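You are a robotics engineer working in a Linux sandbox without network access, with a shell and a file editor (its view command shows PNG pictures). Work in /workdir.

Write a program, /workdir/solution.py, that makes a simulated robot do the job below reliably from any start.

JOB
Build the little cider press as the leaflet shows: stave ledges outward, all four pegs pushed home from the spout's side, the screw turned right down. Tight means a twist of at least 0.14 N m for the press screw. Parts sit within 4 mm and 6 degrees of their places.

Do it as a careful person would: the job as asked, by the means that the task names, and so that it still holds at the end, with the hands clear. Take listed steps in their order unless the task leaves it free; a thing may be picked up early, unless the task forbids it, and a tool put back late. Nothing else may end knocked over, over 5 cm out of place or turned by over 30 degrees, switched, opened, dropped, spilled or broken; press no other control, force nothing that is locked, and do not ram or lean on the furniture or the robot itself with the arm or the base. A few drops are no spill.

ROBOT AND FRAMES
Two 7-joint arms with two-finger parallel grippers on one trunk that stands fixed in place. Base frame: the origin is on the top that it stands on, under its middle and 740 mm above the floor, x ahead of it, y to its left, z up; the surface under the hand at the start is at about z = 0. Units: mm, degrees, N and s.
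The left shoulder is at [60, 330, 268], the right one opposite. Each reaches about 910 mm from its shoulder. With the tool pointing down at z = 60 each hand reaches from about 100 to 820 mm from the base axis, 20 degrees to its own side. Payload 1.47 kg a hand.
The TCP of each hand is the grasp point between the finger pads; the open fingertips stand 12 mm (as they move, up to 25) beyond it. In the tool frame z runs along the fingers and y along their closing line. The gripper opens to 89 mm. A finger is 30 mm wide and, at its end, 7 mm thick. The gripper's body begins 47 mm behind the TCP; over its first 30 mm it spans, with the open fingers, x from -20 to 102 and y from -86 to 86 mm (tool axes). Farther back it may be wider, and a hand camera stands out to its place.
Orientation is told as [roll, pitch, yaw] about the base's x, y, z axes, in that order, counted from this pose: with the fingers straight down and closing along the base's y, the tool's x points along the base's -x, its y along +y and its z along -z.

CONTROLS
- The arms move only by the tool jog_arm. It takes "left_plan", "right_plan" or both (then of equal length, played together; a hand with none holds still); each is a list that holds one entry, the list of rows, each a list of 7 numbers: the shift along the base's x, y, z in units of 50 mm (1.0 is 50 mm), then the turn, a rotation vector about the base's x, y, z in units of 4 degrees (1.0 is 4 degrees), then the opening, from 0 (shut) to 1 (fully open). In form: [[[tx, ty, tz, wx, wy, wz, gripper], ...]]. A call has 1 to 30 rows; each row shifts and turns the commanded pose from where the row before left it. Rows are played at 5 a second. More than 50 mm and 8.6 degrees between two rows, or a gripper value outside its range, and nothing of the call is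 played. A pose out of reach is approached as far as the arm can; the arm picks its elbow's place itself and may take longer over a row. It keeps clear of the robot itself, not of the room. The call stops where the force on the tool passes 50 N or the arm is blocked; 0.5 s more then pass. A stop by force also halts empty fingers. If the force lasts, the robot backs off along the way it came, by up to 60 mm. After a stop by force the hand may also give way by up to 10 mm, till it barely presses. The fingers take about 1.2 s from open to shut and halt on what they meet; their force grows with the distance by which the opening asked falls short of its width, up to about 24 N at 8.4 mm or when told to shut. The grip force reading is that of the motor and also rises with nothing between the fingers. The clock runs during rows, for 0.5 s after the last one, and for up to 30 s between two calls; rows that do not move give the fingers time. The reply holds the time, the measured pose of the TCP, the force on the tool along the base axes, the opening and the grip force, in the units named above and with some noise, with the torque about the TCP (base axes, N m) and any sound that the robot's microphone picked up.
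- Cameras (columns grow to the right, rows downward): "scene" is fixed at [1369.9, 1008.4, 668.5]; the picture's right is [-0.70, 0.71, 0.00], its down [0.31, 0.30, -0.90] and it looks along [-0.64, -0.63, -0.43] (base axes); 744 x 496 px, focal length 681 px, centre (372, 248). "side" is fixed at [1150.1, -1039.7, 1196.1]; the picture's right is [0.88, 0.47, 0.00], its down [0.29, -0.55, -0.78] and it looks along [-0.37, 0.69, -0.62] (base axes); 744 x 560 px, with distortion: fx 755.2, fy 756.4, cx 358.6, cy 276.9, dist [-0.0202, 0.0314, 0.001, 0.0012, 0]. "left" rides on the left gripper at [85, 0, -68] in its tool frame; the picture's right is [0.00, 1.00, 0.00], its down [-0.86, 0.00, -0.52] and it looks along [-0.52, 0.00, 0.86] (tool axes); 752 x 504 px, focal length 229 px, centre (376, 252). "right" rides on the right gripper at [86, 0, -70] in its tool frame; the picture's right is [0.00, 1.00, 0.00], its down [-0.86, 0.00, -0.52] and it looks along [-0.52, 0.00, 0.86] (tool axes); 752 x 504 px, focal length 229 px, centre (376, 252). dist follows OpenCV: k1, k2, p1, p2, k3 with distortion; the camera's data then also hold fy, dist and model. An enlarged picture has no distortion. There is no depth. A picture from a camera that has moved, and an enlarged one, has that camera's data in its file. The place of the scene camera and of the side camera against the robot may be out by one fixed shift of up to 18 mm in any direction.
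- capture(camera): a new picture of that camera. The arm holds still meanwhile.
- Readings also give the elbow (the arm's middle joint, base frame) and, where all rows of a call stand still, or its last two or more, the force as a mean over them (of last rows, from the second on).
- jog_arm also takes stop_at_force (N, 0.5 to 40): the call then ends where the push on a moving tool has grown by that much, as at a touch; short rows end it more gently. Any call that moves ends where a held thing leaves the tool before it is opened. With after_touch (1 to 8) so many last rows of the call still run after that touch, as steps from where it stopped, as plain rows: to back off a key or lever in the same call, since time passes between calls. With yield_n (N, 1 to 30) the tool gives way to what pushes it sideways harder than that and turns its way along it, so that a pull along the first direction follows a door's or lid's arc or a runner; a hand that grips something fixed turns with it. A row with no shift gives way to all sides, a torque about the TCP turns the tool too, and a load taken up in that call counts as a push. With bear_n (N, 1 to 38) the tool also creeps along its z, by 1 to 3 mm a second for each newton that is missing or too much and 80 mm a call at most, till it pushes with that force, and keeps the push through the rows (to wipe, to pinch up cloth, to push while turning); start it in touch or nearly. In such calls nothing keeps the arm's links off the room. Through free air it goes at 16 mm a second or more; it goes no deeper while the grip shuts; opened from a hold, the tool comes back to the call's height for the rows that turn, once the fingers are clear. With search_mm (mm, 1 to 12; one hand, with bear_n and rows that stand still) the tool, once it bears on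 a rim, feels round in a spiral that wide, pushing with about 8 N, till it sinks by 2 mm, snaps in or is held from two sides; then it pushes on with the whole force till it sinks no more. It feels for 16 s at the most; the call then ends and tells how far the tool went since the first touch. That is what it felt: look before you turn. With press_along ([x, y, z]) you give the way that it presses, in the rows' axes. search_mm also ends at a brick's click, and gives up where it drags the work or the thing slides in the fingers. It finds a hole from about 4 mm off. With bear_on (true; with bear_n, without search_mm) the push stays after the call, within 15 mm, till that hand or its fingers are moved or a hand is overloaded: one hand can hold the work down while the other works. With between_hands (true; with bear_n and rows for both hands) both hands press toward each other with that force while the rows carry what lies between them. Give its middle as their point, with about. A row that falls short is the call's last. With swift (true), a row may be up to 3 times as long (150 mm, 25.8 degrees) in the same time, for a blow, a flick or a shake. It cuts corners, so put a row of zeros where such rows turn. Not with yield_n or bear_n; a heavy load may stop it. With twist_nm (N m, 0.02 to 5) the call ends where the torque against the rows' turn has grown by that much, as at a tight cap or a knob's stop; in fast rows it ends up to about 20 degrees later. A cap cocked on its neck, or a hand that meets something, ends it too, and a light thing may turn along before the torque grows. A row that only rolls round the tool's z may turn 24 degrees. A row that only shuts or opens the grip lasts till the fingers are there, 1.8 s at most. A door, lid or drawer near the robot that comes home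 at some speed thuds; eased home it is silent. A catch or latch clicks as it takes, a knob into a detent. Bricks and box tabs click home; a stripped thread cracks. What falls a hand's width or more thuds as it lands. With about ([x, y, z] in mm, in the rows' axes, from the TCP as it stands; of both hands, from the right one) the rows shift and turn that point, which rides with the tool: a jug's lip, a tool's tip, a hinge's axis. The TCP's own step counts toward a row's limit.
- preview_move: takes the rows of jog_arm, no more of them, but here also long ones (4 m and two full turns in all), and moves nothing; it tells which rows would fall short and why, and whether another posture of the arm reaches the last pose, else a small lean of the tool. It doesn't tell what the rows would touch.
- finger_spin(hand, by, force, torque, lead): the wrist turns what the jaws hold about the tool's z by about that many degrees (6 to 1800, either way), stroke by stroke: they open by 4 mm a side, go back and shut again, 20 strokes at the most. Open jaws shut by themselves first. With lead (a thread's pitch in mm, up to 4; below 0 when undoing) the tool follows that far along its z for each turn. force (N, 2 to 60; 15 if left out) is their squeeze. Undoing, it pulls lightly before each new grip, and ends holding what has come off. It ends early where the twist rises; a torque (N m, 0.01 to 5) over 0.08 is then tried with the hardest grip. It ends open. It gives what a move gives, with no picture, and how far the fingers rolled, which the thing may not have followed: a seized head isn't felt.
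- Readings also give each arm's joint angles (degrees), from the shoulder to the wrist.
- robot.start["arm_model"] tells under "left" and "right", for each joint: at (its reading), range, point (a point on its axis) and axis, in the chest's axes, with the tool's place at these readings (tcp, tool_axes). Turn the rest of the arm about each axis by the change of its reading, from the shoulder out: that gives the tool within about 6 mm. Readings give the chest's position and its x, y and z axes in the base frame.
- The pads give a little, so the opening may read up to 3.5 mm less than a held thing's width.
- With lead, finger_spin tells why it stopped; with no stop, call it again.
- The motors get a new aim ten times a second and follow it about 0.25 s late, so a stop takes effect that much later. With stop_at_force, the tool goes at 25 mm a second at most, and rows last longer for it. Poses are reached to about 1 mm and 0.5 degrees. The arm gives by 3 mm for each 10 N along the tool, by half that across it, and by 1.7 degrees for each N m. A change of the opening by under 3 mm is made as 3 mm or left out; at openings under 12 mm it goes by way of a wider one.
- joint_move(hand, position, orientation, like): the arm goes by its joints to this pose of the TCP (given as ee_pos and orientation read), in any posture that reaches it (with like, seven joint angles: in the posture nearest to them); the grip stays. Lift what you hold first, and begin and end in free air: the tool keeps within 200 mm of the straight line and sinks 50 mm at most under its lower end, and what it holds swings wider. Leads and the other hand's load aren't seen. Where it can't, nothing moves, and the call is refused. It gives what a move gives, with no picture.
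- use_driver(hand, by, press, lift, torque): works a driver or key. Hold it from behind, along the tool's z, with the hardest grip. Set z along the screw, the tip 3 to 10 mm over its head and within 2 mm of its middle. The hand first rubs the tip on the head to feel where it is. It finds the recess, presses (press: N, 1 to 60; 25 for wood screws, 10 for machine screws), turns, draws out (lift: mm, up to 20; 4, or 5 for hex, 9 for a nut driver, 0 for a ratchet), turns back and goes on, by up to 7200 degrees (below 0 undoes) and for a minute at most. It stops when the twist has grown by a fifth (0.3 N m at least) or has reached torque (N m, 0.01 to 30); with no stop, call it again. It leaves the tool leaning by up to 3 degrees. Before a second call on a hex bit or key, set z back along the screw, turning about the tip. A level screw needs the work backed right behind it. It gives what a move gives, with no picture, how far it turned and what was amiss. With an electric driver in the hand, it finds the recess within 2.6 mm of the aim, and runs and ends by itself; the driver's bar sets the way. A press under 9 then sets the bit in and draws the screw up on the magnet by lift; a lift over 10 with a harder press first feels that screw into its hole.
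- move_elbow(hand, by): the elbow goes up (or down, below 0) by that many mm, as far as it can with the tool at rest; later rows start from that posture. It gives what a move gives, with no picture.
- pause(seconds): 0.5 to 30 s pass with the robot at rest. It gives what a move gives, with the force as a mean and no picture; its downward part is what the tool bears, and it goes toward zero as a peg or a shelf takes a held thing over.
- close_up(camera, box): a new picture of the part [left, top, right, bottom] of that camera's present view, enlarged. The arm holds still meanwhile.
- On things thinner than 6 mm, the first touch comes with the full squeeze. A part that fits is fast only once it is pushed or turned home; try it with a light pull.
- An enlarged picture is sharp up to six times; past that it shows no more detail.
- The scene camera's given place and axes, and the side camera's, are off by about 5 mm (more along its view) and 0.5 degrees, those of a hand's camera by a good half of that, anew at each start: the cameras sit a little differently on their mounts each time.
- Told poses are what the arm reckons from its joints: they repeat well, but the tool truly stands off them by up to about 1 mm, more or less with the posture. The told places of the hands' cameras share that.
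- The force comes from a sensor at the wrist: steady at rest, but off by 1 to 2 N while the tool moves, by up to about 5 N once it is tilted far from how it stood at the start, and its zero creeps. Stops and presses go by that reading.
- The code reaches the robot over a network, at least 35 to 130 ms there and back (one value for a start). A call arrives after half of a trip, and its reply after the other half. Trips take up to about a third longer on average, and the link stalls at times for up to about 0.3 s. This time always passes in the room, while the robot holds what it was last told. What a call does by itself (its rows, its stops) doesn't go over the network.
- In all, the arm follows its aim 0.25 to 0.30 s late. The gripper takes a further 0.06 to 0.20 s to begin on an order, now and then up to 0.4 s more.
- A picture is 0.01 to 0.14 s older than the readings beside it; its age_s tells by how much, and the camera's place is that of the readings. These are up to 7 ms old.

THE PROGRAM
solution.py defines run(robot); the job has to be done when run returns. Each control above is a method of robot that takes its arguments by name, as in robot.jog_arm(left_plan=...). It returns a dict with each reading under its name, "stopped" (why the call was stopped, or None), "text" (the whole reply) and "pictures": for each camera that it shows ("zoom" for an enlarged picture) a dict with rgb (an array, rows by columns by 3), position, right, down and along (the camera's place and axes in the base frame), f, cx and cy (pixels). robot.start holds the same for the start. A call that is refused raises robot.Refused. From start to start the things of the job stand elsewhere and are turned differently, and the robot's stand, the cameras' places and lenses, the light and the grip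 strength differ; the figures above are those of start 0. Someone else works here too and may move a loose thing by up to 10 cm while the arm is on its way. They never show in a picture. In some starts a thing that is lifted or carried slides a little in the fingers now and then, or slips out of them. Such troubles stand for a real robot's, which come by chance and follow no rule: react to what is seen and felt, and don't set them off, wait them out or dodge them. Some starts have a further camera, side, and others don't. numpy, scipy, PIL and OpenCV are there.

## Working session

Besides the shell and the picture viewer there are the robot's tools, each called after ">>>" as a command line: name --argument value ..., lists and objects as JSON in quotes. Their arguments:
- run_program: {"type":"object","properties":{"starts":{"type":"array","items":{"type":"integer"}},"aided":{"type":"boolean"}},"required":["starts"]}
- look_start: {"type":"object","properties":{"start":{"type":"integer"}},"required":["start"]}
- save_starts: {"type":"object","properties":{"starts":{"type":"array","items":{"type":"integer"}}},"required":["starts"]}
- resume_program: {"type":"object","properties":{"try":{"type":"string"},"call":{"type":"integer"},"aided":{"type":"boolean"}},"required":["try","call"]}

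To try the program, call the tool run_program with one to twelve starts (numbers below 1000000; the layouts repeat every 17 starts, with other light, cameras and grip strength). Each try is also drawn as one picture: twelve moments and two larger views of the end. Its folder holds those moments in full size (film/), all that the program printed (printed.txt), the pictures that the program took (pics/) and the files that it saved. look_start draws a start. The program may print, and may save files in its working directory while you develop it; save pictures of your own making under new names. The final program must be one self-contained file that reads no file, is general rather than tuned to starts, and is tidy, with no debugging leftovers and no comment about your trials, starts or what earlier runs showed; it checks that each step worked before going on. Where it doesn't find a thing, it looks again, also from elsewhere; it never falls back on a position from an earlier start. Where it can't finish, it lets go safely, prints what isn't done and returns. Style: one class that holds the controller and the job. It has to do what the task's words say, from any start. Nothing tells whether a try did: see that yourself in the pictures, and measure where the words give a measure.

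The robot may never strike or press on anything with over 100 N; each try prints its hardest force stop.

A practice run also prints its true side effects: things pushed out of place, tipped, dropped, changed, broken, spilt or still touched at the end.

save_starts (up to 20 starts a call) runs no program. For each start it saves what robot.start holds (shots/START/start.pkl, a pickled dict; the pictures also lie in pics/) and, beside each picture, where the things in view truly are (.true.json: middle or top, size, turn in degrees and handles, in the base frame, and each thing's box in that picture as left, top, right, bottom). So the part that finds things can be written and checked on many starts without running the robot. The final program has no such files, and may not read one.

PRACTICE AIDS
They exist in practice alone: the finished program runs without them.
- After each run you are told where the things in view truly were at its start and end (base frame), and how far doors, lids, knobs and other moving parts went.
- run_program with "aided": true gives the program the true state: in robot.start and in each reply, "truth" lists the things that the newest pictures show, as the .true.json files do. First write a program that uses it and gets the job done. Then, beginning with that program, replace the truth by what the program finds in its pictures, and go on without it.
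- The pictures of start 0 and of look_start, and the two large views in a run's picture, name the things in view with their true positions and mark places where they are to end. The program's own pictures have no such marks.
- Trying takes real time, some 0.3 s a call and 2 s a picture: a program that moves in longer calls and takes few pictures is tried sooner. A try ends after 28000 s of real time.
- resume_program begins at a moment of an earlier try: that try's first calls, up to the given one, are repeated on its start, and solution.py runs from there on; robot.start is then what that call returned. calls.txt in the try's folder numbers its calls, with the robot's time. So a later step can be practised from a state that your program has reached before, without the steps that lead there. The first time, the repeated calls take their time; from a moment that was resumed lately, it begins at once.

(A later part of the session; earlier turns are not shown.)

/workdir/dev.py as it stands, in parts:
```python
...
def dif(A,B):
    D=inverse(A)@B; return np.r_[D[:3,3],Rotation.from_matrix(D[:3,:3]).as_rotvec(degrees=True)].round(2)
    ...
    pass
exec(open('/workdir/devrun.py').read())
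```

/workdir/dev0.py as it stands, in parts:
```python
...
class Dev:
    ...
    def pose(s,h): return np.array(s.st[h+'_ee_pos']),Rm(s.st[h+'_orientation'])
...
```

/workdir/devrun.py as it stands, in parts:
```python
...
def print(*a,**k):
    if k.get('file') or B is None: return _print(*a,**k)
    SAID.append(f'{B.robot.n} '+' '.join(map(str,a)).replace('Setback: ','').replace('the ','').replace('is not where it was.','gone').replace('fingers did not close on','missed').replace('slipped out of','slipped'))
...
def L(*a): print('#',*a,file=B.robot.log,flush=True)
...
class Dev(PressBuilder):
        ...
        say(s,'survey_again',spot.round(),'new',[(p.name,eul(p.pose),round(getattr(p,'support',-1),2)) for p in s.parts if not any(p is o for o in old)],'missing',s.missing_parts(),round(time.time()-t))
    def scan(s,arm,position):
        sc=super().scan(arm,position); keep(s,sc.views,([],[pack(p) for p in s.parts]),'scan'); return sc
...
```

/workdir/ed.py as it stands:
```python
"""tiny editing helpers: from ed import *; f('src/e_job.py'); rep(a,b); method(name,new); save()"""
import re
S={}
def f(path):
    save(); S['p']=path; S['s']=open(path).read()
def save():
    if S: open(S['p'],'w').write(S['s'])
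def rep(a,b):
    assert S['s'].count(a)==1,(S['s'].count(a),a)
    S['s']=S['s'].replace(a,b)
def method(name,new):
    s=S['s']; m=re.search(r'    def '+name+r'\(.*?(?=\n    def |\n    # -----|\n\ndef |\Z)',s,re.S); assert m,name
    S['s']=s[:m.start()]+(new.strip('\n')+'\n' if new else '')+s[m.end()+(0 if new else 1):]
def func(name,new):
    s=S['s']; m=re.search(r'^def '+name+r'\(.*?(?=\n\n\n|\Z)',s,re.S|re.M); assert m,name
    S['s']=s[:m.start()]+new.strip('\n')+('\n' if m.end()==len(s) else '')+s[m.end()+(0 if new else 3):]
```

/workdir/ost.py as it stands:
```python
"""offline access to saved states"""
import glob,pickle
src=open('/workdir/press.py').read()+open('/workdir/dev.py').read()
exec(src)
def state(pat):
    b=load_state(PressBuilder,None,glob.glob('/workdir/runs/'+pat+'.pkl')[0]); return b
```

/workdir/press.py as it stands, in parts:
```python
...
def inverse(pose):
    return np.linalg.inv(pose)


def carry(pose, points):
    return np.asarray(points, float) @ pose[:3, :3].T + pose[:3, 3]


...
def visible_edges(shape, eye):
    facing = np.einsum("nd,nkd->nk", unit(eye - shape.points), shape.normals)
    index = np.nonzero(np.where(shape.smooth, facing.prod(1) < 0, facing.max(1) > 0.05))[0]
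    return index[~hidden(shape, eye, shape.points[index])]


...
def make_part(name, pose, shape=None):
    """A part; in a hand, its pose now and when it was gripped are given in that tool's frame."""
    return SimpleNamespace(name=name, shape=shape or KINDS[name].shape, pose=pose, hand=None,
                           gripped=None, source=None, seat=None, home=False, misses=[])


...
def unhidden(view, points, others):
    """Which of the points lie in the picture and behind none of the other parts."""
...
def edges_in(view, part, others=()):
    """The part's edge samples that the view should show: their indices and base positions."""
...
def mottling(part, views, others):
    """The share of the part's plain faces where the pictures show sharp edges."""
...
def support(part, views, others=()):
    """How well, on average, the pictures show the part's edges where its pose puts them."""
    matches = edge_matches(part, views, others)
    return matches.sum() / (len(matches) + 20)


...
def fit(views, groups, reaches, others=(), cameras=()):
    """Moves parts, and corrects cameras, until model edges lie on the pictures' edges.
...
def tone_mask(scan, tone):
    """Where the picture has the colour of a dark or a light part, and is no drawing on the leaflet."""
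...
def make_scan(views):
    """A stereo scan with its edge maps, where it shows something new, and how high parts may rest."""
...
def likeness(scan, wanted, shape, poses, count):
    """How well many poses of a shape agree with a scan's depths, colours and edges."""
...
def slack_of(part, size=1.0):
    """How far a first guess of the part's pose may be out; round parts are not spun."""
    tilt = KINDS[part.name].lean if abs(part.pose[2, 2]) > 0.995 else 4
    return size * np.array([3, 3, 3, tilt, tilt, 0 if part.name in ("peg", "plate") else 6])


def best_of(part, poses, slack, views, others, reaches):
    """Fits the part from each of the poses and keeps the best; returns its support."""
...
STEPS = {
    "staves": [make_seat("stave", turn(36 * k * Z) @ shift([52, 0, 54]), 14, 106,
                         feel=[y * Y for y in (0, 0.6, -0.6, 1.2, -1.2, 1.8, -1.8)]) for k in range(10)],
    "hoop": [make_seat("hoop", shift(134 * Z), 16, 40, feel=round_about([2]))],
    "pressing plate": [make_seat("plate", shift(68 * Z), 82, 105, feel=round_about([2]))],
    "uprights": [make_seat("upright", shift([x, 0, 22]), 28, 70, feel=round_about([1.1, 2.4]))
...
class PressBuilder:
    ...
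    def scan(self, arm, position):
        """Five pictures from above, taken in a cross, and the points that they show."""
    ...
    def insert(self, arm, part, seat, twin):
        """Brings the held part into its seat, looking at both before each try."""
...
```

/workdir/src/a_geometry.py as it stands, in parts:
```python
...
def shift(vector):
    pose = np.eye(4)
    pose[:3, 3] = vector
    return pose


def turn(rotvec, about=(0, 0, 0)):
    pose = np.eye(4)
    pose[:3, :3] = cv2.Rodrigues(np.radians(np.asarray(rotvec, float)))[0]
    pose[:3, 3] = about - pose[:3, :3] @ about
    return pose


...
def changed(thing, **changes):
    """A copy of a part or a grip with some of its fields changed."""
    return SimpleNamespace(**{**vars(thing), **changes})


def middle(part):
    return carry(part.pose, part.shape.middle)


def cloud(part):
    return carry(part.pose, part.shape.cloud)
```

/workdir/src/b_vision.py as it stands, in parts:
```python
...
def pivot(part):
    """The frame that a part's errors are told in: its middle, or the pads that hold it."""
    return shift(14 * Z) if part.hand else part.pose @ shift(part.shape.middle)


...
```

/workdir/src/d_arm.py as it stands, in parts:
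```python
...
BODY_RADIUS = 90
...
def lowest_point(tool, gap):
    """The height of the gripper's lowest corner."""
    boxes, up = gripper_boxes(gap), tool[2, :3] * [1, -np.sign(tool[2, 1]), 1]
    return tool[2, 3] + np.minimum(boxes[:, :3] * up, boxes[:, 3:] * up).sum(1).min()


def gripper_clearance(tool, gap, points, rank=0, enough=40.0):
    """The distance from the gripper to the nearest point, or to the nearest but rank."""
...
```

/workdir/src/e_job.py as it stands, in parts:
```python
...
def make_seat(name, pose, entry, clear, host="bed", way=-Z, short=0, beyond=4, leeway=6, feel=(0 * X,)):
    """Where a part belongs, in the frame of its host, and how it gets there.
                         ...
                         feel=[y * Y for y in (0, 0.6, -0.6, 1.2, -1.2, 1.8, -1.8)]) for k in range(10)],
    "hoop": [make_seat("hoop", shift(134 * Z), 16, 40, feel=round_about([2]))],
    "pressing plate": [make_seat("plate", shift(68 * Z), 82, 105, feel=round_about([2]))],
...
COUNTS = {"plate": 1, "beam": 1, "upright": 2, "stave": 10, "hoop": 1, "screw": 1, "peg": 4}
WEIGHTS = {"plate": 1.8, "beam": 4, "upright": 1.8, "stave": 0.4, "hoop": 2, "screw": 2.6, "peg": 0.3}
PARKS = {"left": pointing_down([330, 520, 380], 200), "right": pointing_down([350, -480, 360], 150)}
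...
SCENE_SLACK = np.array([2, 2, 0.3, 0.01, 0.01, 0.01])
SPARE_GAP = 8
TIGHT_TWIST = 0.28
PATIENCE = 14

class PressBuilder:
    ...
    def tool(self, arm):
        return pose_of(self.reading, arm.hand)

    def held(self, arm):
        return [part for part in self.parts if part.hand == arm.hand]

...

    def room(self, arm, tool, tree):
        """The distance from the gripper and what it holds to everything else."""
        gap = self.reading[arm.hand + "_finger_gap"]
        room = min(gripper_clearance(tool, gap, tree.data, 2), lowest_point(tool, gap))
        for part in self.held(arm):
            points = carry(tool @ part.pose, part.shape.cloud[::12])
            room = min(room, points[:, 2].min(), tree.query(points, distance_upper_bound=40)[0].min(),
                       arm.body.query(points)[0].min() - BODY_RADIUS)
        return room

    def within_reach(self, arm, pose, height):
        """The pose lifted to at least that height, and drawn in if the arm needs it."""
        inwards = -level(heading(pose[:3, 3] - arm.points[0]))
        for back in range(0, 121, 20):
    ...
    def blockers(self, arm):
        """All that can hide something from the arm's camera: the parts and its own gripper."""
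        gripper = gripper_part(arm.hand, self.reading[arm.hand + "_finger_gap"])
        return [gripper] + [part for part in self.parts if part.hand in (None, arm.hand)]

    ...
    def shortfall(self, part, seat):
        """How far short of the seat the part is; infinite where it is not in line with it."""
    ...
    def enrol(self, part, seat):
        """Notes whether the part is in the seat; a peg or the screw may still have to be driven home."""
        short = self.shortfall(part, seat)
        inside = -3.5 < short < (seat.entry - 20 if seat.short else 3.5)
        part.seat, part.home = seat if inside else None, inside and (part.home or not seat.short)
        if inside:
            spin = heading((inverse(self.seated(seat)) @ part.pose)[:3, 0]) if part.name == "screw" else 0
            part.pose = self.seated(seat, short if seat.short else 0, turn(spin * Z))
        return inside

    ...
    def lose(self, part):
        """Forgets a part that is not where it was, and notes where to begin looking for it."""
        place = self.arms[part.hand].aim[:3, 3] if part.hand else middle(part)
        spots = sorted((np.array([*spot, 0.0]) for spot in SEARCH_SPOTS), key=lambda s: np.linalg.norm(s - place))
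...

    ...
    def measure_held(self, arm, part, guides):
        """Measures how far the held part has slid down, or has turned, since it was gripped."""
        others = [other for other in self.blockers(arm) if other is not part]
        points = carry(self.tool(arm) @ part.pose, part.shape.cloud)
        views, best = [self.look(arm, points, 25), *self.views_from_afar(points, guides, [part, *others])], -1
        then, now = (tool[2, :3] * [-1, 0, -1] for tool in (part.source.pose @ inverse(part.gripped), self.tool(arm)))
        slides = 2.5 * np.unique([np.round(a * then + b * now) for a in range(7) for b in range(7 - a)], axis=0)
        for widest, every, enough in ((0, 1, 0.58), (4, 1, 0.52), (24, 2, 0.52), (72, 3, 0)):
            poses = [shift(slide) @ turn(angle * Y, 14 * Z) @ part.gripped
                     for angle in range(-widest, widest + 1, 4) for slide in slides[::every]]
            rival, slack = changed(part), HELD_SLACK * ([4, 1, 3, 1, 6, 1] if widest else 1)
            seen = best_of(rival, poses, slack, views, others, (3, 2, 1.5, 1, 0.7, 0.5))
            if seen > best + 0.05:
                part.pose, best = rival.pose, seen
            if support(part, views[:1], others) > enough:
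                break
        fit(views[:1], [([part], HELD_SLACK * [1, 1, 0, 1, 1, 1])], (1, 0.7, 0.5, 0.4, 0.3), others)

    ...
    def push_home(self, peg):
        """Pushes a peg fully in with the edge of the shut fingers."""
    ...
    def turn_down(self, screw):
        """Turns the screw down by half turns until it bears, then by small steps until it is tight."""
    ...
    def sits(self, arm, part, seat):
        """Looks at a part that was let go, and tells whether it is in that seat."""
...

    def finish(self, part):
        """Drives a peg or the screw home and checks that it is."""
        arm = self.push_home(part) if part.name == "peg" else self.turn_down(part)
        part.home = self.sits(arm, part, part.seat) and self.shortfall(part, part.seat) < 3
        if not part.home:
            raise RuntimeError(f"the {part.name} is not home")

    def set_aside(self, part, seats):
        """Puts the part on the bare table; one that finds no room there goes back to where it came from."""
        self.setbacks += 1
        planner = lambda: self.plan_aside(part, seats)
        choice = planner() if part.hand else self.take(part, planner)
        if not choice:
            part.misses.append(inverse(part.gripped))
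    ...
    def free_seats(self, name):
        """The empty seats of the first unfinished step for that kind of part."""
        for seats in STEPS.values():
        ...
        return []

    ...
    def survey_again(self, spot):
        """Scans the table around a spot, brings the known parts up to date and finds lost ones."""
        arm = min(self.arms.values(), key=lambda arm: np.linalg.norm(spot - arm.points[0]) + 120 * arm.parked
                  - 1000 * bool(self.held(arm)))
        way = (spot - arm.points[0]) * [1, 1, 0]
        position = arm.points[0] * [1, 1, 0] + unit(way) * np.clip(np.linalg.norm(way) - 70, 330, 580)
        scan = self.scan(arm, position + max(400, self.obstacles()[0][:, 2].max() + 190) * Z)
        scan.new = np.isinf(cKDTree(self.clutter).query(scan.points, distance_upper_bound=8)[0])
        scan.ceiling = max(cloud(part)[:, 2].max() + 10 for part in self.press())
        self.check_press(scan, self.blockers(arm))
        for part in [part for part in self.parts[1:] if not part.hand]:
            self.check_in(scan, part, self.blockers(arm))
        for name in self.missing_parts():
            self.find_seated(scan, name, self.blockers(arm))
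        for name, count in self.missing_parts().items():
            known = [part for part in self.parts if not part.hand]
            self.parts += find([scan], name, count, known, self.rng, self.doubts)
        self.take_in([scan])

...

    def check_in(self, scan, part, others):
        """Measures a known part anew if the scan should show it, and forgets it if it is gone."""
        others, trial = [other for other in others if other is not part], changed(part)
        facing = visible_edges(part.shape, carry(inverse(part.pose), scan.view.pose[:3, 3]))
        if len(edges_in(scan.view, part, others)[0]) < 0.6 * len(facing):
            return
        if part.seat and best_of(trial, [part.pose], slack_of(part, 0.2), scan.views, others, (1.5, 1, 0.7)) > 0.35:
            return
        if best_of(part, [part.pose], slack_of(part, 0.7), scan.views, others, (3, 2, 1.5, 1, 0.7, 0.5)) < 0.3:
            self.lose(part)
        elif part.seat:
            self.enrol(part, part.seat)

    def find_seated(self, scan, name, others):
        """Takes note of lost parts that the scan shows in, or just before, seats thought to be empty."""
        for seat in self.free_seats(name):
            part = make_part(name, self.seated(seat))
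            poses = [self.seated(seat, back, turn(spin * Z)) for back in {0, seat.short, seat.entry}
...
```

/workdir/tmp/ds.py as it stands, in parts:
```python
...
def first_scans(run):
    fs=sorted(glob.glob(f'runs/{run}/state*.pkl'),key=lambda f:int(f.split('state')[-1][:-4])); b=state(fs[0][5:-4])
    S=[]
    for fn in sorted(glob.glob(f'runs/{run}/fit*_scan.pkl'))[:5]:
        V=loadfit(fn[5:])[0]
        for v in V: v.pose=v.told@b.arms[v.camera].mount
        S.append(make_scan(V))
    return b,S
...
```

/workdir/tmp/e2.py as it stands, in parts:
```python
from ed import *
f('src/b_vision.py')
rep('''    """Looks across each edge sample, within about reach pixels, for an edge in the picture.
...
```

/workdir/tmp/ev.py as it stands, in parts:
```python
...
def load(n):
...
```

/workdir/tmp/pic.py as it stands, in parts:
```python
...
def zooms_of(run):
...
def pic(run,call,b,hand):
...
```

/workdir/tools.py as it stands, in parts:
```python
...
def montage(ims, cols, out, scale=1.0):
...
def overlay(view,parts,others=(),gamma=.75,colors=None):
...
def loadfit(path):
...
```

View /workdir/tmp/m1.png

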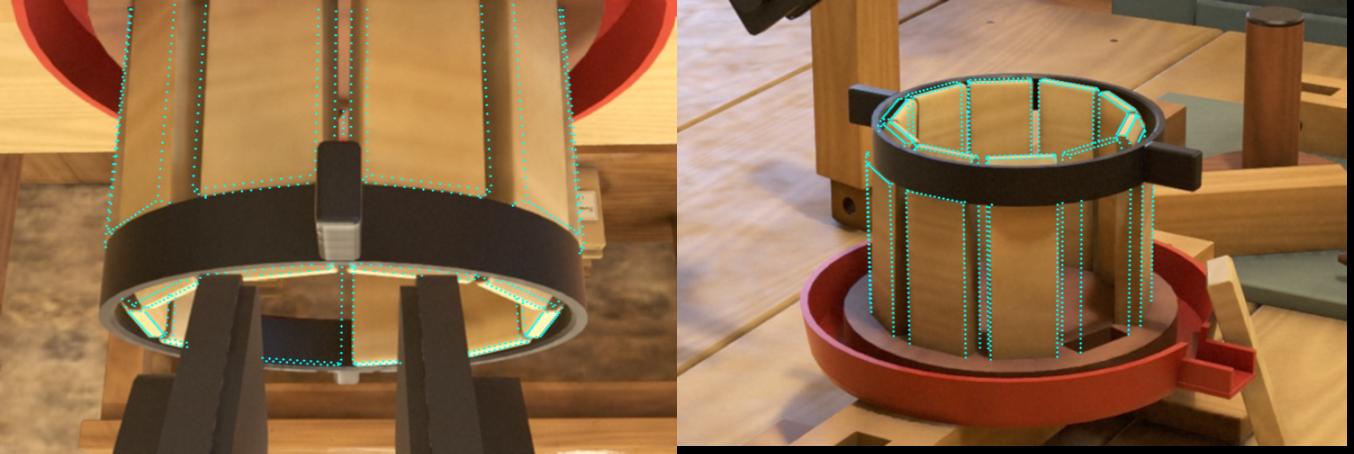

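```bash
cd /workdir && cat > tmp/t8.py <<'E'
import numpy as np,press as p,tools,glob,pickle,sys
from press import *
np.set_printoptions(precision=2,suppress=True,linewidth=200)
for f in sorted(glob.glob('runs/03[56]_start*/fit*scan.pkl')):
    O=pickle.load(open(f,'rb'))[1][1]
    beds=[o for o in O if o[0]=='bed']
    if not beds: continue
    bed=beds[0][1]; seats=[bed@s.pose for s in STEPS['staves']]
    there=[any(o[0]=='stave' and not o[2] and np.linalg.norm(o[1][:3,3]-s[:3,3])<2 for o in O) for s in seats]
    if not any(there) or any(o[0]=='plate' and o[1][2,3]>60 for o in O): continue
    V,P,O=tools.loadfit(f[5:])
    if unhidden(V[0],np.array([s[:3,3] for s in seats]),[]).mean()<1: continue
    sc=make_scan(V); O=[o for o in O]
    print(f[5:],[o.name for o in O if o.hand],(V[0].pose[:3,3]-bed[:3,3]).round()); print(' there',np.array(there)*1.0+0.001)
    R=[]
    for s in seats:
        q=make_part('stave',s); oo=[o for o in O if np.linalg.norm(o.pose[:3,3]-s[:3,3])>2]
        facing = visible_edges(q.shape, carry(inverse(q.pose), sc.view.pose[:3, 3]))
        vis=len(edges_in(sc.view,q,oo)[0])/len(facing)
        seen=best_of(q,[s],slack_of(q,.2),V,oo,(1.5,1,.7))
        R.append([vis,seen,mottling(q,V,oo),likeness(sc,tone_mask(sc,'light'),q.shape,q.pose[None],400)[0]])
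    for n,r in zip(['vis  ','seen ','mottl','like '],np.array(R).T): print('',n,r)
E
./p tmp/t8.py
```

```text
036_start133/fit0415_scan.pkl ['hoop'] [-50. -65. 431.]
 there [1. 1. 1. 1. 1. 1. 1. 1. 1. 1.]
 vis   [0.84 0.73 0.66 0.89 0.87 0.89 0.66 0.73 0.84 0.85]
 seen  [0.59 0.67 0.66 0.66 0.68 0.32 0.29 0.33 0.39 0.64]
 mottl [0. 0. 0. 0. 0. 0. 0. 0. 0. 0.]
 like  [ 1.32  1.48  0.92  1.11  1.84  0.5   0.08 -0.01  0.4   1.07]
036_start135/fit0319_scan.pkl ['stave'] [-51. -28. 429.]
 there [1. 0. 0. 1. 0. 1. 1. 1. 0. 0.]
 vis   [0.86 0.86 0.84 0.84 0.85 1.   1.   0.77 0.77 0.84]
 seen  [0.59 0.37 0.33 0.65 0.33 0.75 0.68 0.63 0.29 0.26]
 mottl [0. 0. 0. 0. 0. 0. 0. 0. 0. 0.]
 like  [ 0.85 -0.45 -0.4   1.39 -0.56  1.58  1.95  0.82 -0.33 -0.22]
```

```bash
cd /workdir && cat > tmp/e4.py <<'E'
from ed import *
f('src/e_job.py')
method('room','''
    def room(self, arm, tool, tree):
        """The distance to everything else from the gripper and what it holds, even if that should droop."""
        gap = self.reading[arm.hand + "_finger_gap"]
        room = min(gripper_clearance(tool, gap, tree.data, 2), lowest_point(tool, gap))
        for part in self.held(arm):
            lever = np.cross(tool[2, :3], middle(part) - PADS)[1]
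            points = np.concatenate([carry(tool @ turn(droop * Y, PADS) @ part.pose, part.shape.cloud[::12])
                                     for droop in (0, DROOP * lever)])
            room = min(room, points[:, 2].min(), tree.query(points, distance_upper_bound=40)[0].min(),
                       arm.body.query(points)[0].min() - BODY_RADIUS)
        return room
''')
rep("SPARE_GAP = 8\n","SPARE_GAP = 8\nDROOP = 0.55  # degrees for each mm that a held part's middle is off the pads\n")
rep('make_seat("hoop", shift(134 * Z), 16, 40,','make_seat("hoop", shift(134 * Z), 16, 140,')
rep("turn(angle * Y, 14 * Z) @ part.gripped","turn(angle * Y, PADS) @ part.gripped")
rep('''        """Notes whether the part is in the seat; a peg or the screw may still have to be driven home."""''',
'''        """Notes whether the part is in the seat; some are home only once they have been finished."""''')
rep("inside and (part.home or not seat.short)",'''inside and (part.home or part.name not in FINISHED)''')
rep("WEIGHTS = {",'FINISHED = ("hoop", "peg", "screw")\nWEIGHTS = {')
method('finish','''
    def finish(self, part):
        """Drives a peg or the screw home and checks that it is; with the hoop, checks the whole basket."""
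        if part.name == "hoop":
            self.survey_again(self.parts[0].pose[:3, 3])
            part.home = bool(part.seat) and not self.free_seats("stave")
            part.seat = part.seat if part.home else None
        else:
            arm = self.push_home(part) if part.name == "peg" else self.turn_down(part)
            part.home = self.sits(arm, part, part.seat) and self.shortfall(part, part.seat) < 3
        if not part.home:
            raise RuntimeError(f"the {part.name} is not home")
''')
rep('''        for part in [part for part in self.parts[1:] if not part.hand]:
            self.check_in(scan, part, self.blockers(arm))
''','''        hooped = any(part.name == "hoop" and part.home for part in self.parts)
        for part in [part for part in self.parts[1:] if not part.hand and not (hooped and part.name == "stave")]:
            self.check_in(scan, part, self.blockers(arm))
''')
method('check_in','''
    def check_in(self, scan, part, others):
        """Measures a known part anew if the scan should show it, and forgets it if it is gone."""
        others, trial = [other for other in others if other is not part], changed(part)
        facing = visible_edges(part.shape, carry(inverse(part.pose), scan.view.pose[:3, 3]))
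        if len(edges_in(scan.view, part, others)[0]) < (0.35 if part.name == "stave" else 0.6) * len(facing):
            return
        seen = best_of(trial, [part.pose], slack_of(part, 0.2), scan.views, others, (1.5, 1, 0.7))
        if part.seat and part.name == "stave":
            if seen + 0.2 * likeness(scan, tone_mask(scan, "light"), part.shape, trial.pose[None], 400)[0] < 0.53:
                self.lose(part)
        elif not part.seat or seen < 0.35:
            if best_of(part, [part.pose], slack_of(part, 0.7), scan.views, others, (3, 2, 1.5, 1, 0.7, 0.5)) < 0.3:
                self.lose(part)
            elif part.seat:
                self.enrol(part, part.seat)
''')
f('src/b_vision.py')
rep("return shift(14 * Z) if part.hand","return shift(PADS) if part.hand")
save()
E
./p tmp/e4.py; sed -n 1,40p src/a_geometry.py; sed -n 1,30p src/d_arm.py; grep -n "def middle" -A3 src/a_geometry.py
```

```text
"""Builds the table cider press in the leaflet's order.

Parts are found by stereo from the hand cameras and measured by fitting their edges to
pictures. Poses are 4 x 4 matrices, lengths are in mm and angles in degrees.
"""

import heapq
import itertools
from types import SimpleNamespace

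import cv2
import numpy as np
from scipy import ndimage
from scipy.spatial import ConvexHull, cKDTree
from scipy.spatial.transform import Rotation

X, Y, Z = np.eye(3)


# ---------------------------------------------------------------------------- geometry

def unit(v):
    return v / np.maximum(np.linalg.norm(v, axis=-1, keepdims=True), 1e-9)


def shift(vector):
    pose = np.eye(4)
    pose[:3, 3] = vector
    return pose


def turn(rotvec, about=(0, 0, 0)):
    pose = np.eye(4)
    pose[:3, :3] = cv2.Rodrigues(np.radians(np.asarray(rotvec, float)))[0]
    pose[:3, 3] = about - pose[:3, :3] @ about
    return pose


def inverse(pose):
    return np.linalg.inv(pose)


# ------------------------------------------------------------------- arms and grippers

DOWN = np.diag([-1.0, 1, -1, 1])
FULL_GAP = 89.0
BODY_BOXES = [[-27, -53, -80, 27, 53, -47], [-40, -55, -230, 40, 55, -80],
              [-60, -17, -125, -30, 17, -79], [35, -17, -135, 111, 17, -65]]
FINGER_BOXES = np.array([[-15, 0, -37, 15, 7.2, -1], [-10, 0, -37, 10, 13.2, -13], [-15, 0, -52, 15, 16, -37],
                         [-11, 0, -85, 11, 34, -47], [-11, 0, -85, 11, 52, -60]])
LINK_RADIUS = 55
BODY_RADIUS = 90


def pose_of(reading, hand):
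    pose = shift(reading[hand + "_ee_pos"])
    pose[:3, :3] = Rotation.from_euler("xyz", reading[hand + "_orientation"], degrees=True).as_matrix()
    return pose @ DOWN


def pointing_down(position, yaw, pitch=0):
    return shift(position) @ turn(yaw * Z) @ turn(pitch * Y) @ DOWN


def between(start, end, share):
    """The pose that far along the straight way from one pose to another."""
    pose = turn(share * turn_between(start, end), start[:3, 3]) @ start
    return shift(share * (end[:3, 3] - start[:3, 3])) @ pose


279:def middle(part):
280-    return carry(part.pose, part.shape.middle)
281-
282-
```

```bash
cd /workdir && cat > tmp/e5.py <<'E'
from ed import *
f('src/a_geometry.py')
rep("X, Y, Z = np.eye(3)\n","X, Y, Z = np.eye(3)\nPADS = 14 * Z  # where a held part is pinched, in the tool frame\n")
f('src/e_job.py')
method('check_in','''
    def check_in(self, scan, part, others):
        """Measures a known part anew if the scan should show it, and forgets it if it is gone."""
        others, trial = [other for other in others if other is not part], changed(part)
        in_basket = part.seat and part.name == "stave"
        facing = visible_edges(part.shape, carry(inverse(part.pose), scan.view.pose[:3, 3]))
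        if len(edges_in(scan.view, part, others)[0]) < (0.35 if in_basket else 0.6) * len(facing):
            return
        seen = part.seat and best_of(trial, [part.pose], slack_of(part, 0.2), scan.views, others, (1.5, 1, 0.7))
        if in_basket:
            if seen + 0.2 * likeness(scan, tone_mask(scan, "light"), part.shape, trial.pose[None], 400)[0] < 0.53:
                self.lose(part)
        elif not part.seat or seen < 0.35:
            if best_of(part, [part.pose], slack_of(part, 0.7), scan.views, others, (3, 2, 1.5, 1, 0.7, 0.5)) < 0.3:
                self.lose(part)
            elif part.seat:
                self.enrol(part, part.seat)
''')
f('devrun.py')
rep("    def scan(s,arm,position):","""    def check_in(s,scan,part,others):
        if part.seat and part.name=='stave':
            oo=[o for o in others if o is not part]; q=changed(part); fc=visible_edges(part.shape,carry(inverse(part.pose),scan.view.pose[:3,3]))
            L(' stave',np.array([len(edges_in(scan.view,part,oo)[0])/len(fc),best_of(q,[part.pose],slack_of(part,.2),scan.views,oo,(1.5,1,.7)),likeness(scan,tone_mask(scan,'light'),part.shape,q.pose[None],400)[0]]))
        super().check_in(scan,part,others)
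    def scan(s,arm,position):""")
save()
E
./p tmp/e5.py; ./p build.py; ./lx 036_start128 1 3 26 | cut -c1-170;  ./lx 036_start129 1 5 8 | cut -c1-170; ./lx 036_start135 1 17 6 | cut -c1-100
```

```text
put upright right cost 13.4 [13]
no swing right ([361.7,328.6,300.0],[130.4,-27.0,152.1]) ([358.7,316.5,262.5],[179.9,60.0,179.8])
no swing right ([227.2,33.3,478.0],[65.3,0.0,180.0]) ([358.7,316.5,262.5],[179.9,60.0,179.8])
EXC there is no free way for the right arm
tate 435 ['hoop']
put upright right cost 6.0 [13]
no swing right ([227.2,33.3,478.0],[65.3,0.0,180.0]) ([358.7,316.5,262.5],[179.9,60.0,179.8])
no swing right ([227.5,33.1,478.0],[65.2,0.0,180.0]) ([358.7,316.5,262.5],[179.9,60.0,179.8])
EXC there is no free way for the right arm
tate 437 ['hoop']
437 aside upright
put upright right cost 1.3 ([670.0,261.0,14.7],[0.0,0.0,90.0])
fit held upright [-0.23 0.12 -0.25 -0.03 -0.17 0.06] s0.55 3s
enter True [ 1.45 1.55 -1.06 0.13 -0.02 0.25]
fit sits upright [-0.48 -0.73 0.12 -0.17 0.22 -0.59] s0.63
sits True short [ 0.97 0.82 -0.95 -0.04 0.2 -0.33]
tate 447 ['hoop']
inspect upright ([671.0,262.0,15.5],[0.2,0.3,90.0]) right grip ([0.0,14.2,158.2],[-90.0,-60.0,180.0]) 36
fit inspect upright [-0.06 0.04 0.48 0.01 0.12 -0.26] s0.68/0.64
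put upright right cost 5.4 [13]
no swing right ([639.3,80.2,360.0],[-90.0,30.0,179.3]) ([472.3,316.5,250.6],[-0.1,-60.0,-179.8])
no swing right ([639.3,80.2,360.0],[-90.0,30.0,179.3]) ([333.7,-38.4,478.0],[46.8,0.0,180.0])
EXC there is no free way for the right arm
tate 458 ['hoop']
put upright right cost 6.0 [13]
no swing right ([639.3,80.2,360.0],[-90.0,30.0,179.3]) ([472.3,316.5,250.6],[-0.1,-60.0,-179.8])
no swing right ([639.3,80.2,360.0],[-90.0,30.0,179.3]) ([333.7,-38.4,478.0],[46.8,0.0,180.0])
EXC there is no free way for the right arm
tate 458 ['hoop']
458 aside upright
put stave left cost 3.6 [8]
fit held stave [-0.4 1.51 2.03 0. -0.16 0.01] s0.57/0.66 3s
enter True [ 0.28 0.31 -0.57 0.01 0.08 0.14]
fit sits stave [-0.14 -0.88 4.69 -0.39 -0.5 -0.34] s0.65/0.57
sits False short 4.1
EXC the stave does not sit in its place
tate 274 ['stave']
inspect stave ([524.0,196.6,58.2],[18.2,-0.4,-0.4]) left grip ([0.0,0.0,91.0],[90.0,0.0,180.0]) 11
fit inspect stave [ 2.09 0.31 -3.25 0.12 0.41 1.13] s0.54/0.63
put stave left cost 0.5 [8]
fit held stave [ 0.33 -1.08 -0.56 0.06 0.12 -0.01] s0.36/0.67 10s
enter True [ 0.37 0.21 0.42 -0.23 0.02 -0.1 ]
fit sits stave [ 0.27 -0.23 -0.74 0.38 0.16 -3.29] s0.53/0.61
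sits True short -0.3
fit inspect stave [ 0.7 -0.17 0.24 -0.1 0.13 0.59] s0.59/0.59
put stave left cost 4.9 [8]
fit held stave [-2.34 1.2 1.66 0.14 -0.39 -0.02] s0.63/0.57 6s
enter False [ 1.04 -0.67 12.04 -0.22 -0.1 -0.18]
fit held stave [-2.31 1.14 1.79 0.17 -0.75 -0.02] s0.62/0.56 6s
enter False [ 0.14 0.01 13.68 0.13 -0.07 -0.16]
fit held stave [-2.67 1.16 1.97 0.13 -1.05 -0.02] s0.60/0.56 5s
enter False [ 0.35 0.37 13.25 0.33 0.18 0.37]
fit held stave [-1.7 1.08 1.78 0.16 -0.86 -0.03] s0.61/0.54 5s
enter False [ 0.6 0.25 13.61 -0.17 0.21 -0.05]
fit held stave [-2.66 1.15 3.69 0.19 -0.66 -0.03] s0.62/0.53 5s
enter False [ 0.49 0.27 10.52 -0.18 -0.47 -0.16]
fit held stave [-2.51 1.19 2.32 0.14 -1.18 -0.03] s0.63/0.56 4s
enter False [ 0.01 0.1 13.18 0. 0.18 -0.15]
fit held stave [-2.92 1.18 3.86 0.2 -0.75 -0.03] s0.64/0.52 3s
enter False [-0.25 0.33 11.17 0.14 -0.07 -0.06]
319 survey_again [511. 179. 54.] new [] missing {} 21
EXC the stave did not go into its place
tate 319 ['stave']
put stave left cost 0.0 [1]
fit held stave [ 0.05 1.12 0.18 0.08 -0.2 0.01] s0.64/0.58 3s
enter False [ 0.95 -0.1 13.03 0.01 -0.14 -0.22]
fit held stave [ 0.04 1.13 -0.11 0.04 -0.14 0.01] s0.64/0.57 3s
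enter False [-0.15 -0.38 15.77 0.16 0.32 0.32]
```

```bash
cd /workdir && cat tmp/pic.py; ./lg 036_start135 1 45 100 | sed -e 's/ F \[.*//' | tr '\n' ';' | cut -c1-1500; ls runs/036_start135/pics | head -30 | tr '\n' ' '
```

```text
"""views from the pics folder: pic('035_start105',597)"""
import sys; sys.path.insert(0,'/workdir')
from tools import *
from ost import *
def zooms_of(run):
    calls=[int(l.split()[0]) for l in open(f'/workdir/runs/{run}/calls.txt') if l.strip().endswith('close_up')]
    files=sorted(glob.glob(f'/workdir/runs/{run}/pics/*_zoom.png'),key=lambda f:int(os.path.basename(f).split('_')[0]))
    return calls,files
if __name__=='__main__':
    c,f=zooms_of(sys.argv[1]); print(len(c),len(f),c[:5],[os.path.basename(x) for x in f[:5]],c[-3:],[os.path.basename(x) for x in f[-3:]]); print(open(f[-1][:-3]+'json').read()[:600])
def pic(run,call,b,hand):
    c,f=zooms_of(run); p=f[c.index(call)]; J=json.load(open(p[:-3]+'json')); J['rgb']=np.array(Image.open(p).convert('RGB'))
    arm=b.arms[hand]; v=make_view(J,hand,mount=arm.mount); v.tools={hand:v.told@inverse(arm.camera)}; return v
1 l 1.5 [437.2,404.1,349.8] [0.0,-0.1,0.1];2 r 2.7 [386.7,-57.5,357.6] [0.0,0.1,0.0];3 joint r 6.4 [350.0,-479.8,359.6] [-0.1,0.0,149.8];4 r 7.7 [350.2,-480.0,359.7] [-0.1,0.0,149.9];5 l 9.0 [417.9,399.7,349.4] [0.0,-0.1,0.1];6 joint l 12.4 [409.7,220.7,363.4] [-0.1,12.0,-179.8];7 l 13.7 [409.5,220.2,363.4] [-0.1,12.0,-179.8];9 l 15.1 [439.5,220.7,363.3] [-0.1,12.0,-179.8];11 l 16.4 [409.7,249.8,363.7] [-0.1,12.1,-179.8];13 l 17.8 [379.5,220.5,363.7] [-0.1,12.1,-179.8];15 l 19.1 [409.5,190.2,363.3] [-0.1,12.0,-179.8];17 joint l 26.5 [495.8,229.0,270.0] [0.1,-0.1,56.9];18 l 27.7 [495.6,229.0,270.0] [0.1,-0.1,56.9];20 joint l 29.8 [495.3,228.5,269.7] [0.2,-0.1,111.9];21 l 31.1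 [495.5,228.5,269.8] [0.2,-0.1,111.7];23 joint l 33.1 [495.8,228.8,269.5] [-0.1,-0.2,167.0];24 l 34.4 [495.7,228.6,269.6] [-0.1,-0.2,166.8];26 joint l 36.4 [495.7,228.8,269.4] [0.0,-0.3,-138.0];27 l 37.7 [495.8,228.8,269.4] [-0.1,-0.3,-138.2];29 joint l 39.7 [495.5,229.1,270.0] [-0.1,0.0,-83.0];30 l 41.0 [495.4,229.0,269.9] [-0.1,0.0,-83.2];32 joint l 46.9 [489.7,480.3,363.7] [0.2,12.0,-179.7];33 l 48.2 [490.2,480.6,363.7] [0.2,12.0,-179.7];35 l 49.5 [520.2,480.3,363.2] [0.2,12.1,179.9];37 l 50.9 [490.0,510.4,363.3] [0.2,12.1,179.9];39 l 52.2 [459.7,480.4,363.7] [0.1,12.1,179.9];41 l 53.6 [490.2,450.3,363.3] [0.0,12.0,-180.0];43 joint l 57.3 [249.6,500.7,363.2] [0.1,12.1,180.0];44 l 58.5 [249.8,500.6,363.3] [0.1,12.0,179.9];
000_left.json 000_left.png 000_right.json 000_right.png 000_scene.json 000_scene.png 000_side.json 000_side.png 010_zoom.json 010_zoom.png 012_zoom.json 012_zoom.png 014_zoom.json 014_zoom.png 017_zoom.json 017_zoom.png 019_zoom.json 019_zoom.png 023_zoom.json 023_zoom.png 026_zoom.json 026_zoom.png 030_zoom.json 030_zoom.png 033_zoom.json 033_zoom.png 037_zoom.json 037_zoom.png 041_zoom.json 041_zoom.png 
```

```bash
cd /workdir && cat > tmp/t9.py <<'E'
import sys; sys.path.insert(0,'tmp')
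from pic import *
import tools
def calib(views,bed,m0):
    trial=make_part('bed',bed)
    for v in views: v.pose=v.told@m0
    fit(views,[([trial],[5,5,0,0,0,3])],(2,1.5,1,.7,.5,.4,.3,.3,.3),cameras=[(views,[3,3,3,.4,.4,.4])])
    return inverse(views[0].told)@views[0].pose,support(trial,views),trial.pose
for run in sys.argv[1:]:
    st=sorted(glob.glob(f'runs/{run}/state*.pkl'),key=lambda f:int(f.split('state')[1][:-4]))[0]
    b=state(st[5:-4]); c,f=zooms_of(run); arm=b.arms['left']
    V=[pic(run,k,b,'left') for k in c[:10]]
    H=[]
    for g in sorted(glob.glob(f'runs/{run}/fit*held.pkl'))[:11]:
        v,P,O=tools.loadfit(g[5:])
        if P[0].hand=='left': H.append((v[0],P[0],O))
    for name,vs in (('all',V),('turn',V[5:])):
        m,s,bp=calib(vs,b.parts[0].pose,arm.mount); R=[]
        for v,q,O in H:
            v.pose=v.told@m; r=changed(q); r.pose=shift([0,0,(q.pose@inverse(q.before))[2,3]])@q.before
            best_of(r,[shift(y*Y)@r.pose for y in(-1,0,1)],np.array([.5,1,1,.2,.2,.2]),[v],O,(1.5,1,.7,.5,.4,.3)); R.append(dif(shift(PADS),r.pose@inverse(q.before)@shift(PADS)))
        print(run[4:],name,dif(np.eye(4),m),round(s,3),'bed',bp[:2,3],'held',np.median(R,0)[[0,1,3,5]])
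E
./p tmp/t9.py 036_start135 036_start129 035_start113 035_start115 035_start103 035_start118 036_start121
```

```text
start135 all [ 2.53  2.31  1.39 -0.02 -0.07 -0.21] 0.769 bed [492.66 227.35] held [-0.22  1.12  0.14 -0.03]
start135 turn [ 2.24  2.25  1.51 -0.02 -0.03 -0.13] 0.78 bed [492.64 227.34] held [-0.22  0.94  0.14 -0.03]
start129 all [ 3.16  2.82 -3.49  0.08 -0.36  0.02] 0.752 bed [474.6  180.57] held [ 0.11  1.71  0.11 -0.01]
start129 turn [ 1.63  1.61 -3.58 -0.15 -0.09  0.16] 0.779 bed [474.61 180.57] held [-0.02  0.82  0.1  -0.01]
start113 all [-0.38 -0.17  2.6   0.07  0.34  0.39] 0.792 bed [491.37 181.94] held [-0.03 -0.88 -0.07  0.01]
start113 turn [ 0.75 -0.04  2.68  0.1   0.18  0.14] 0.799 bed [491.38 181.93] held [-0.04  0.09 -0.14  0.01]
start115 all [-2.93 -2.03 -1.51 -0.06  0.05 -0.08] 0.722 bed [475.09 181.13] held [ 0.1  -0.8  -0.05 -0.01]
start115 turn [-2.44 -1.94 -1.41 -0.04 -0.04 -0.11] 0.744 bed [475.08 181.14] held [ 0.1  -0.5  -0.01 -0.01]
start103 all [ 1.94  0.24 -7.65  0.02  0.27 -0.06] 0.751 bed [435.83 192.14] held [-0.04  0.81  0.07 -0.01]
start103 turn [ 1.6   0.53 -7.51  0.07  0.33 -0.04] 0.766 bed [435.83 192.16] held [-0.09  0.61  0.04 -0.01]
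start118 all [-4.3  -0.69 -2.15 -0.1   0.03 -0.04] 0.775 bed [493.75 226.78] held [-0.13 -0.73  0.06 -0.01]
start118 turn [-4.18  0.17 -1.85  0.08  0.01 -0.02] 0.782 bed [493.72 226.76] held [-0.2  -0.67  0.05 -0.01]
start121 all [-3.09 -1.09 -5.97  0.03 -0.05  0.07] 0.751 bed [495.82 183.12] held [-0.08 -0.01  0.01  0.01]
start121 turn [-2.72 -1.02 -5.86  0.05 -0.15  0.16] 0.771 bed [495.82 183.11] held [-0.11  0.11  0.    0.  ]
```

```bash
cd /workdir && ls runs/036_start135 | grep "fit02[4-9].*held\|fit03[0-3].*held" | tr '\n' ' '; ./lg 036_start135 245 275 130 | sed -e 's/ T \[[^]]*\]//' | cut -c1-120 | head -24;  cat > tmp/t2.py <<'E'
import numpy as np,press as p,tools,glob,sys
ims=[]
for f in sys.argv[2:]:
    V,P,O=tools.loadfit(f)
    for v in V[:int(sys.argv[1])]:
        ims.append(tools.overlay(v,P,O))
        print(f,round(p.support(P[0],[v],O),2),len(p.edges_in(v,P[0],O)[0]))
tools.montage(ims,2,'tmp/m1.png',0.85)
E
```

```text
fit0246_held.pkl fit0256_held.pkl fit0265_held.pkl fit0274_held.pkl fit0283_held.pkl fit0292_held.pkl fit0301_held.pkl fit0324_held.pkl fit0334_held.pkl 247 l 420.2 [512.9,180.6,253.2] [0.2,0.2,-159.6] F [0.55,-0.02,-0.46] g 10.8 
248 l 424.8 [512.5,180.3,166.4] [0.2,0.2,-159.6] F [0.42,-0.01,-0.51] g 10.8 
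# fit guide bed [ 0.01 -0.04 -0. 0. 0. 0.03] 0.74
250 l 426.5 [513.2,181.2,164.2] [0.2,0.2,-159.6] F [0.32,0.01,-0.42] g 10.8 
251 l 428.9 [512.7,179.6,159.0] [0.2,0.1,-159.6] F [0.0,-0.4,0.1] g 10.8 ["row 9: F
# enter False [ 1.04 -0.67 12.04 -0.22 -0.1 -0.18]
252 l 434.5 [512.8,181.6,261.9] [-0.1,0.5,-159.6] F [0.21,0.02,-0.58] g 10.8 
253 l 435.7 [512.5,181.9,253.6] [-0.1,0.5,-159.6] F [0.43,0.0,-0.61] g 10.8 
# fit guide bed [-0.01 0.07 0.03 0. 0. -0.03] 0.75
# fit held stave [-2.31 1.14 1.79 0.17 -0.75 -0.02] s0.62/0.56 6s
257 l 441.9 [513.1,181.5,167.5] [0.2,0.8,-159.6] F [0.39,0.03,-0.6] g 10.8 
# fit guide bed [ 0.03 -0.02 -0.03 0. 0. 0.01] 0.75
259 l 443.6 [513.0,181.0,164.3] [0.2,0.8,-159.6] F [0.35,0.2,-0.62] g 10.8 
260 l 445.6 [513.0,180.6,160.8] [0.2,0.8,-159.6] F [0.1,-0.2,0.0] g 10.8 ["row 7: F
# enter False [ 0.14 0.01 13.68 0.13 -0.07 -0.16]
261 l 451.1 [512.3,181.0,260.5] [-0.1,0.6,-159.1] F [0.34,0.17,-0.61] g 10.8 
262 l 452.3 [512.7,180.8,252.5] [-0.1,0.6,-159.1] F [0.62,0.09,-0.64] g 10.8 
# fit guide bed [-0.29 -0.18 -0.05 0. 0. -0.03] 0.74
# fit held stave [-2.67 1.16 1.97 0.13 -1.05 -0.02] s0.60/0.56 5s
266 l 458.4 [512.4,181.1,166.1] [-0.1,1.2,-159.1] F [0.47,0.14,-0.51] g 10.8 
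# fit guide bed [ 0.02 -0.01 0.07 0. 0. 0.01] 0.75
268 l 459.9 [511.7,179.5,164.1] [-0.1,1.2,-159.1] F [0.38,0.09,-0.5] g 10.8 
269 l 461.9 [512.1,179.5,160.6] [-0.1,1.3,-159.1] F [0.4,0.2,-0.1] g 10.8 ["row 7: F
# enter False [ 0.35 0.37 13.25 0.33 0.18 0.37]
```

```bash
cd /workdir && ./p tmp/t2.py 2 '036_start135/fit0246_held*' '036_start135/fit0324_held*'
```

```text
036_start135/fit0246_held* 0.63 140
036_start135/fit0246_held* 0.57 141
036_start135/fit0324_held* 0.64 141
036_start135/fit0324_held* 0.58 149
```

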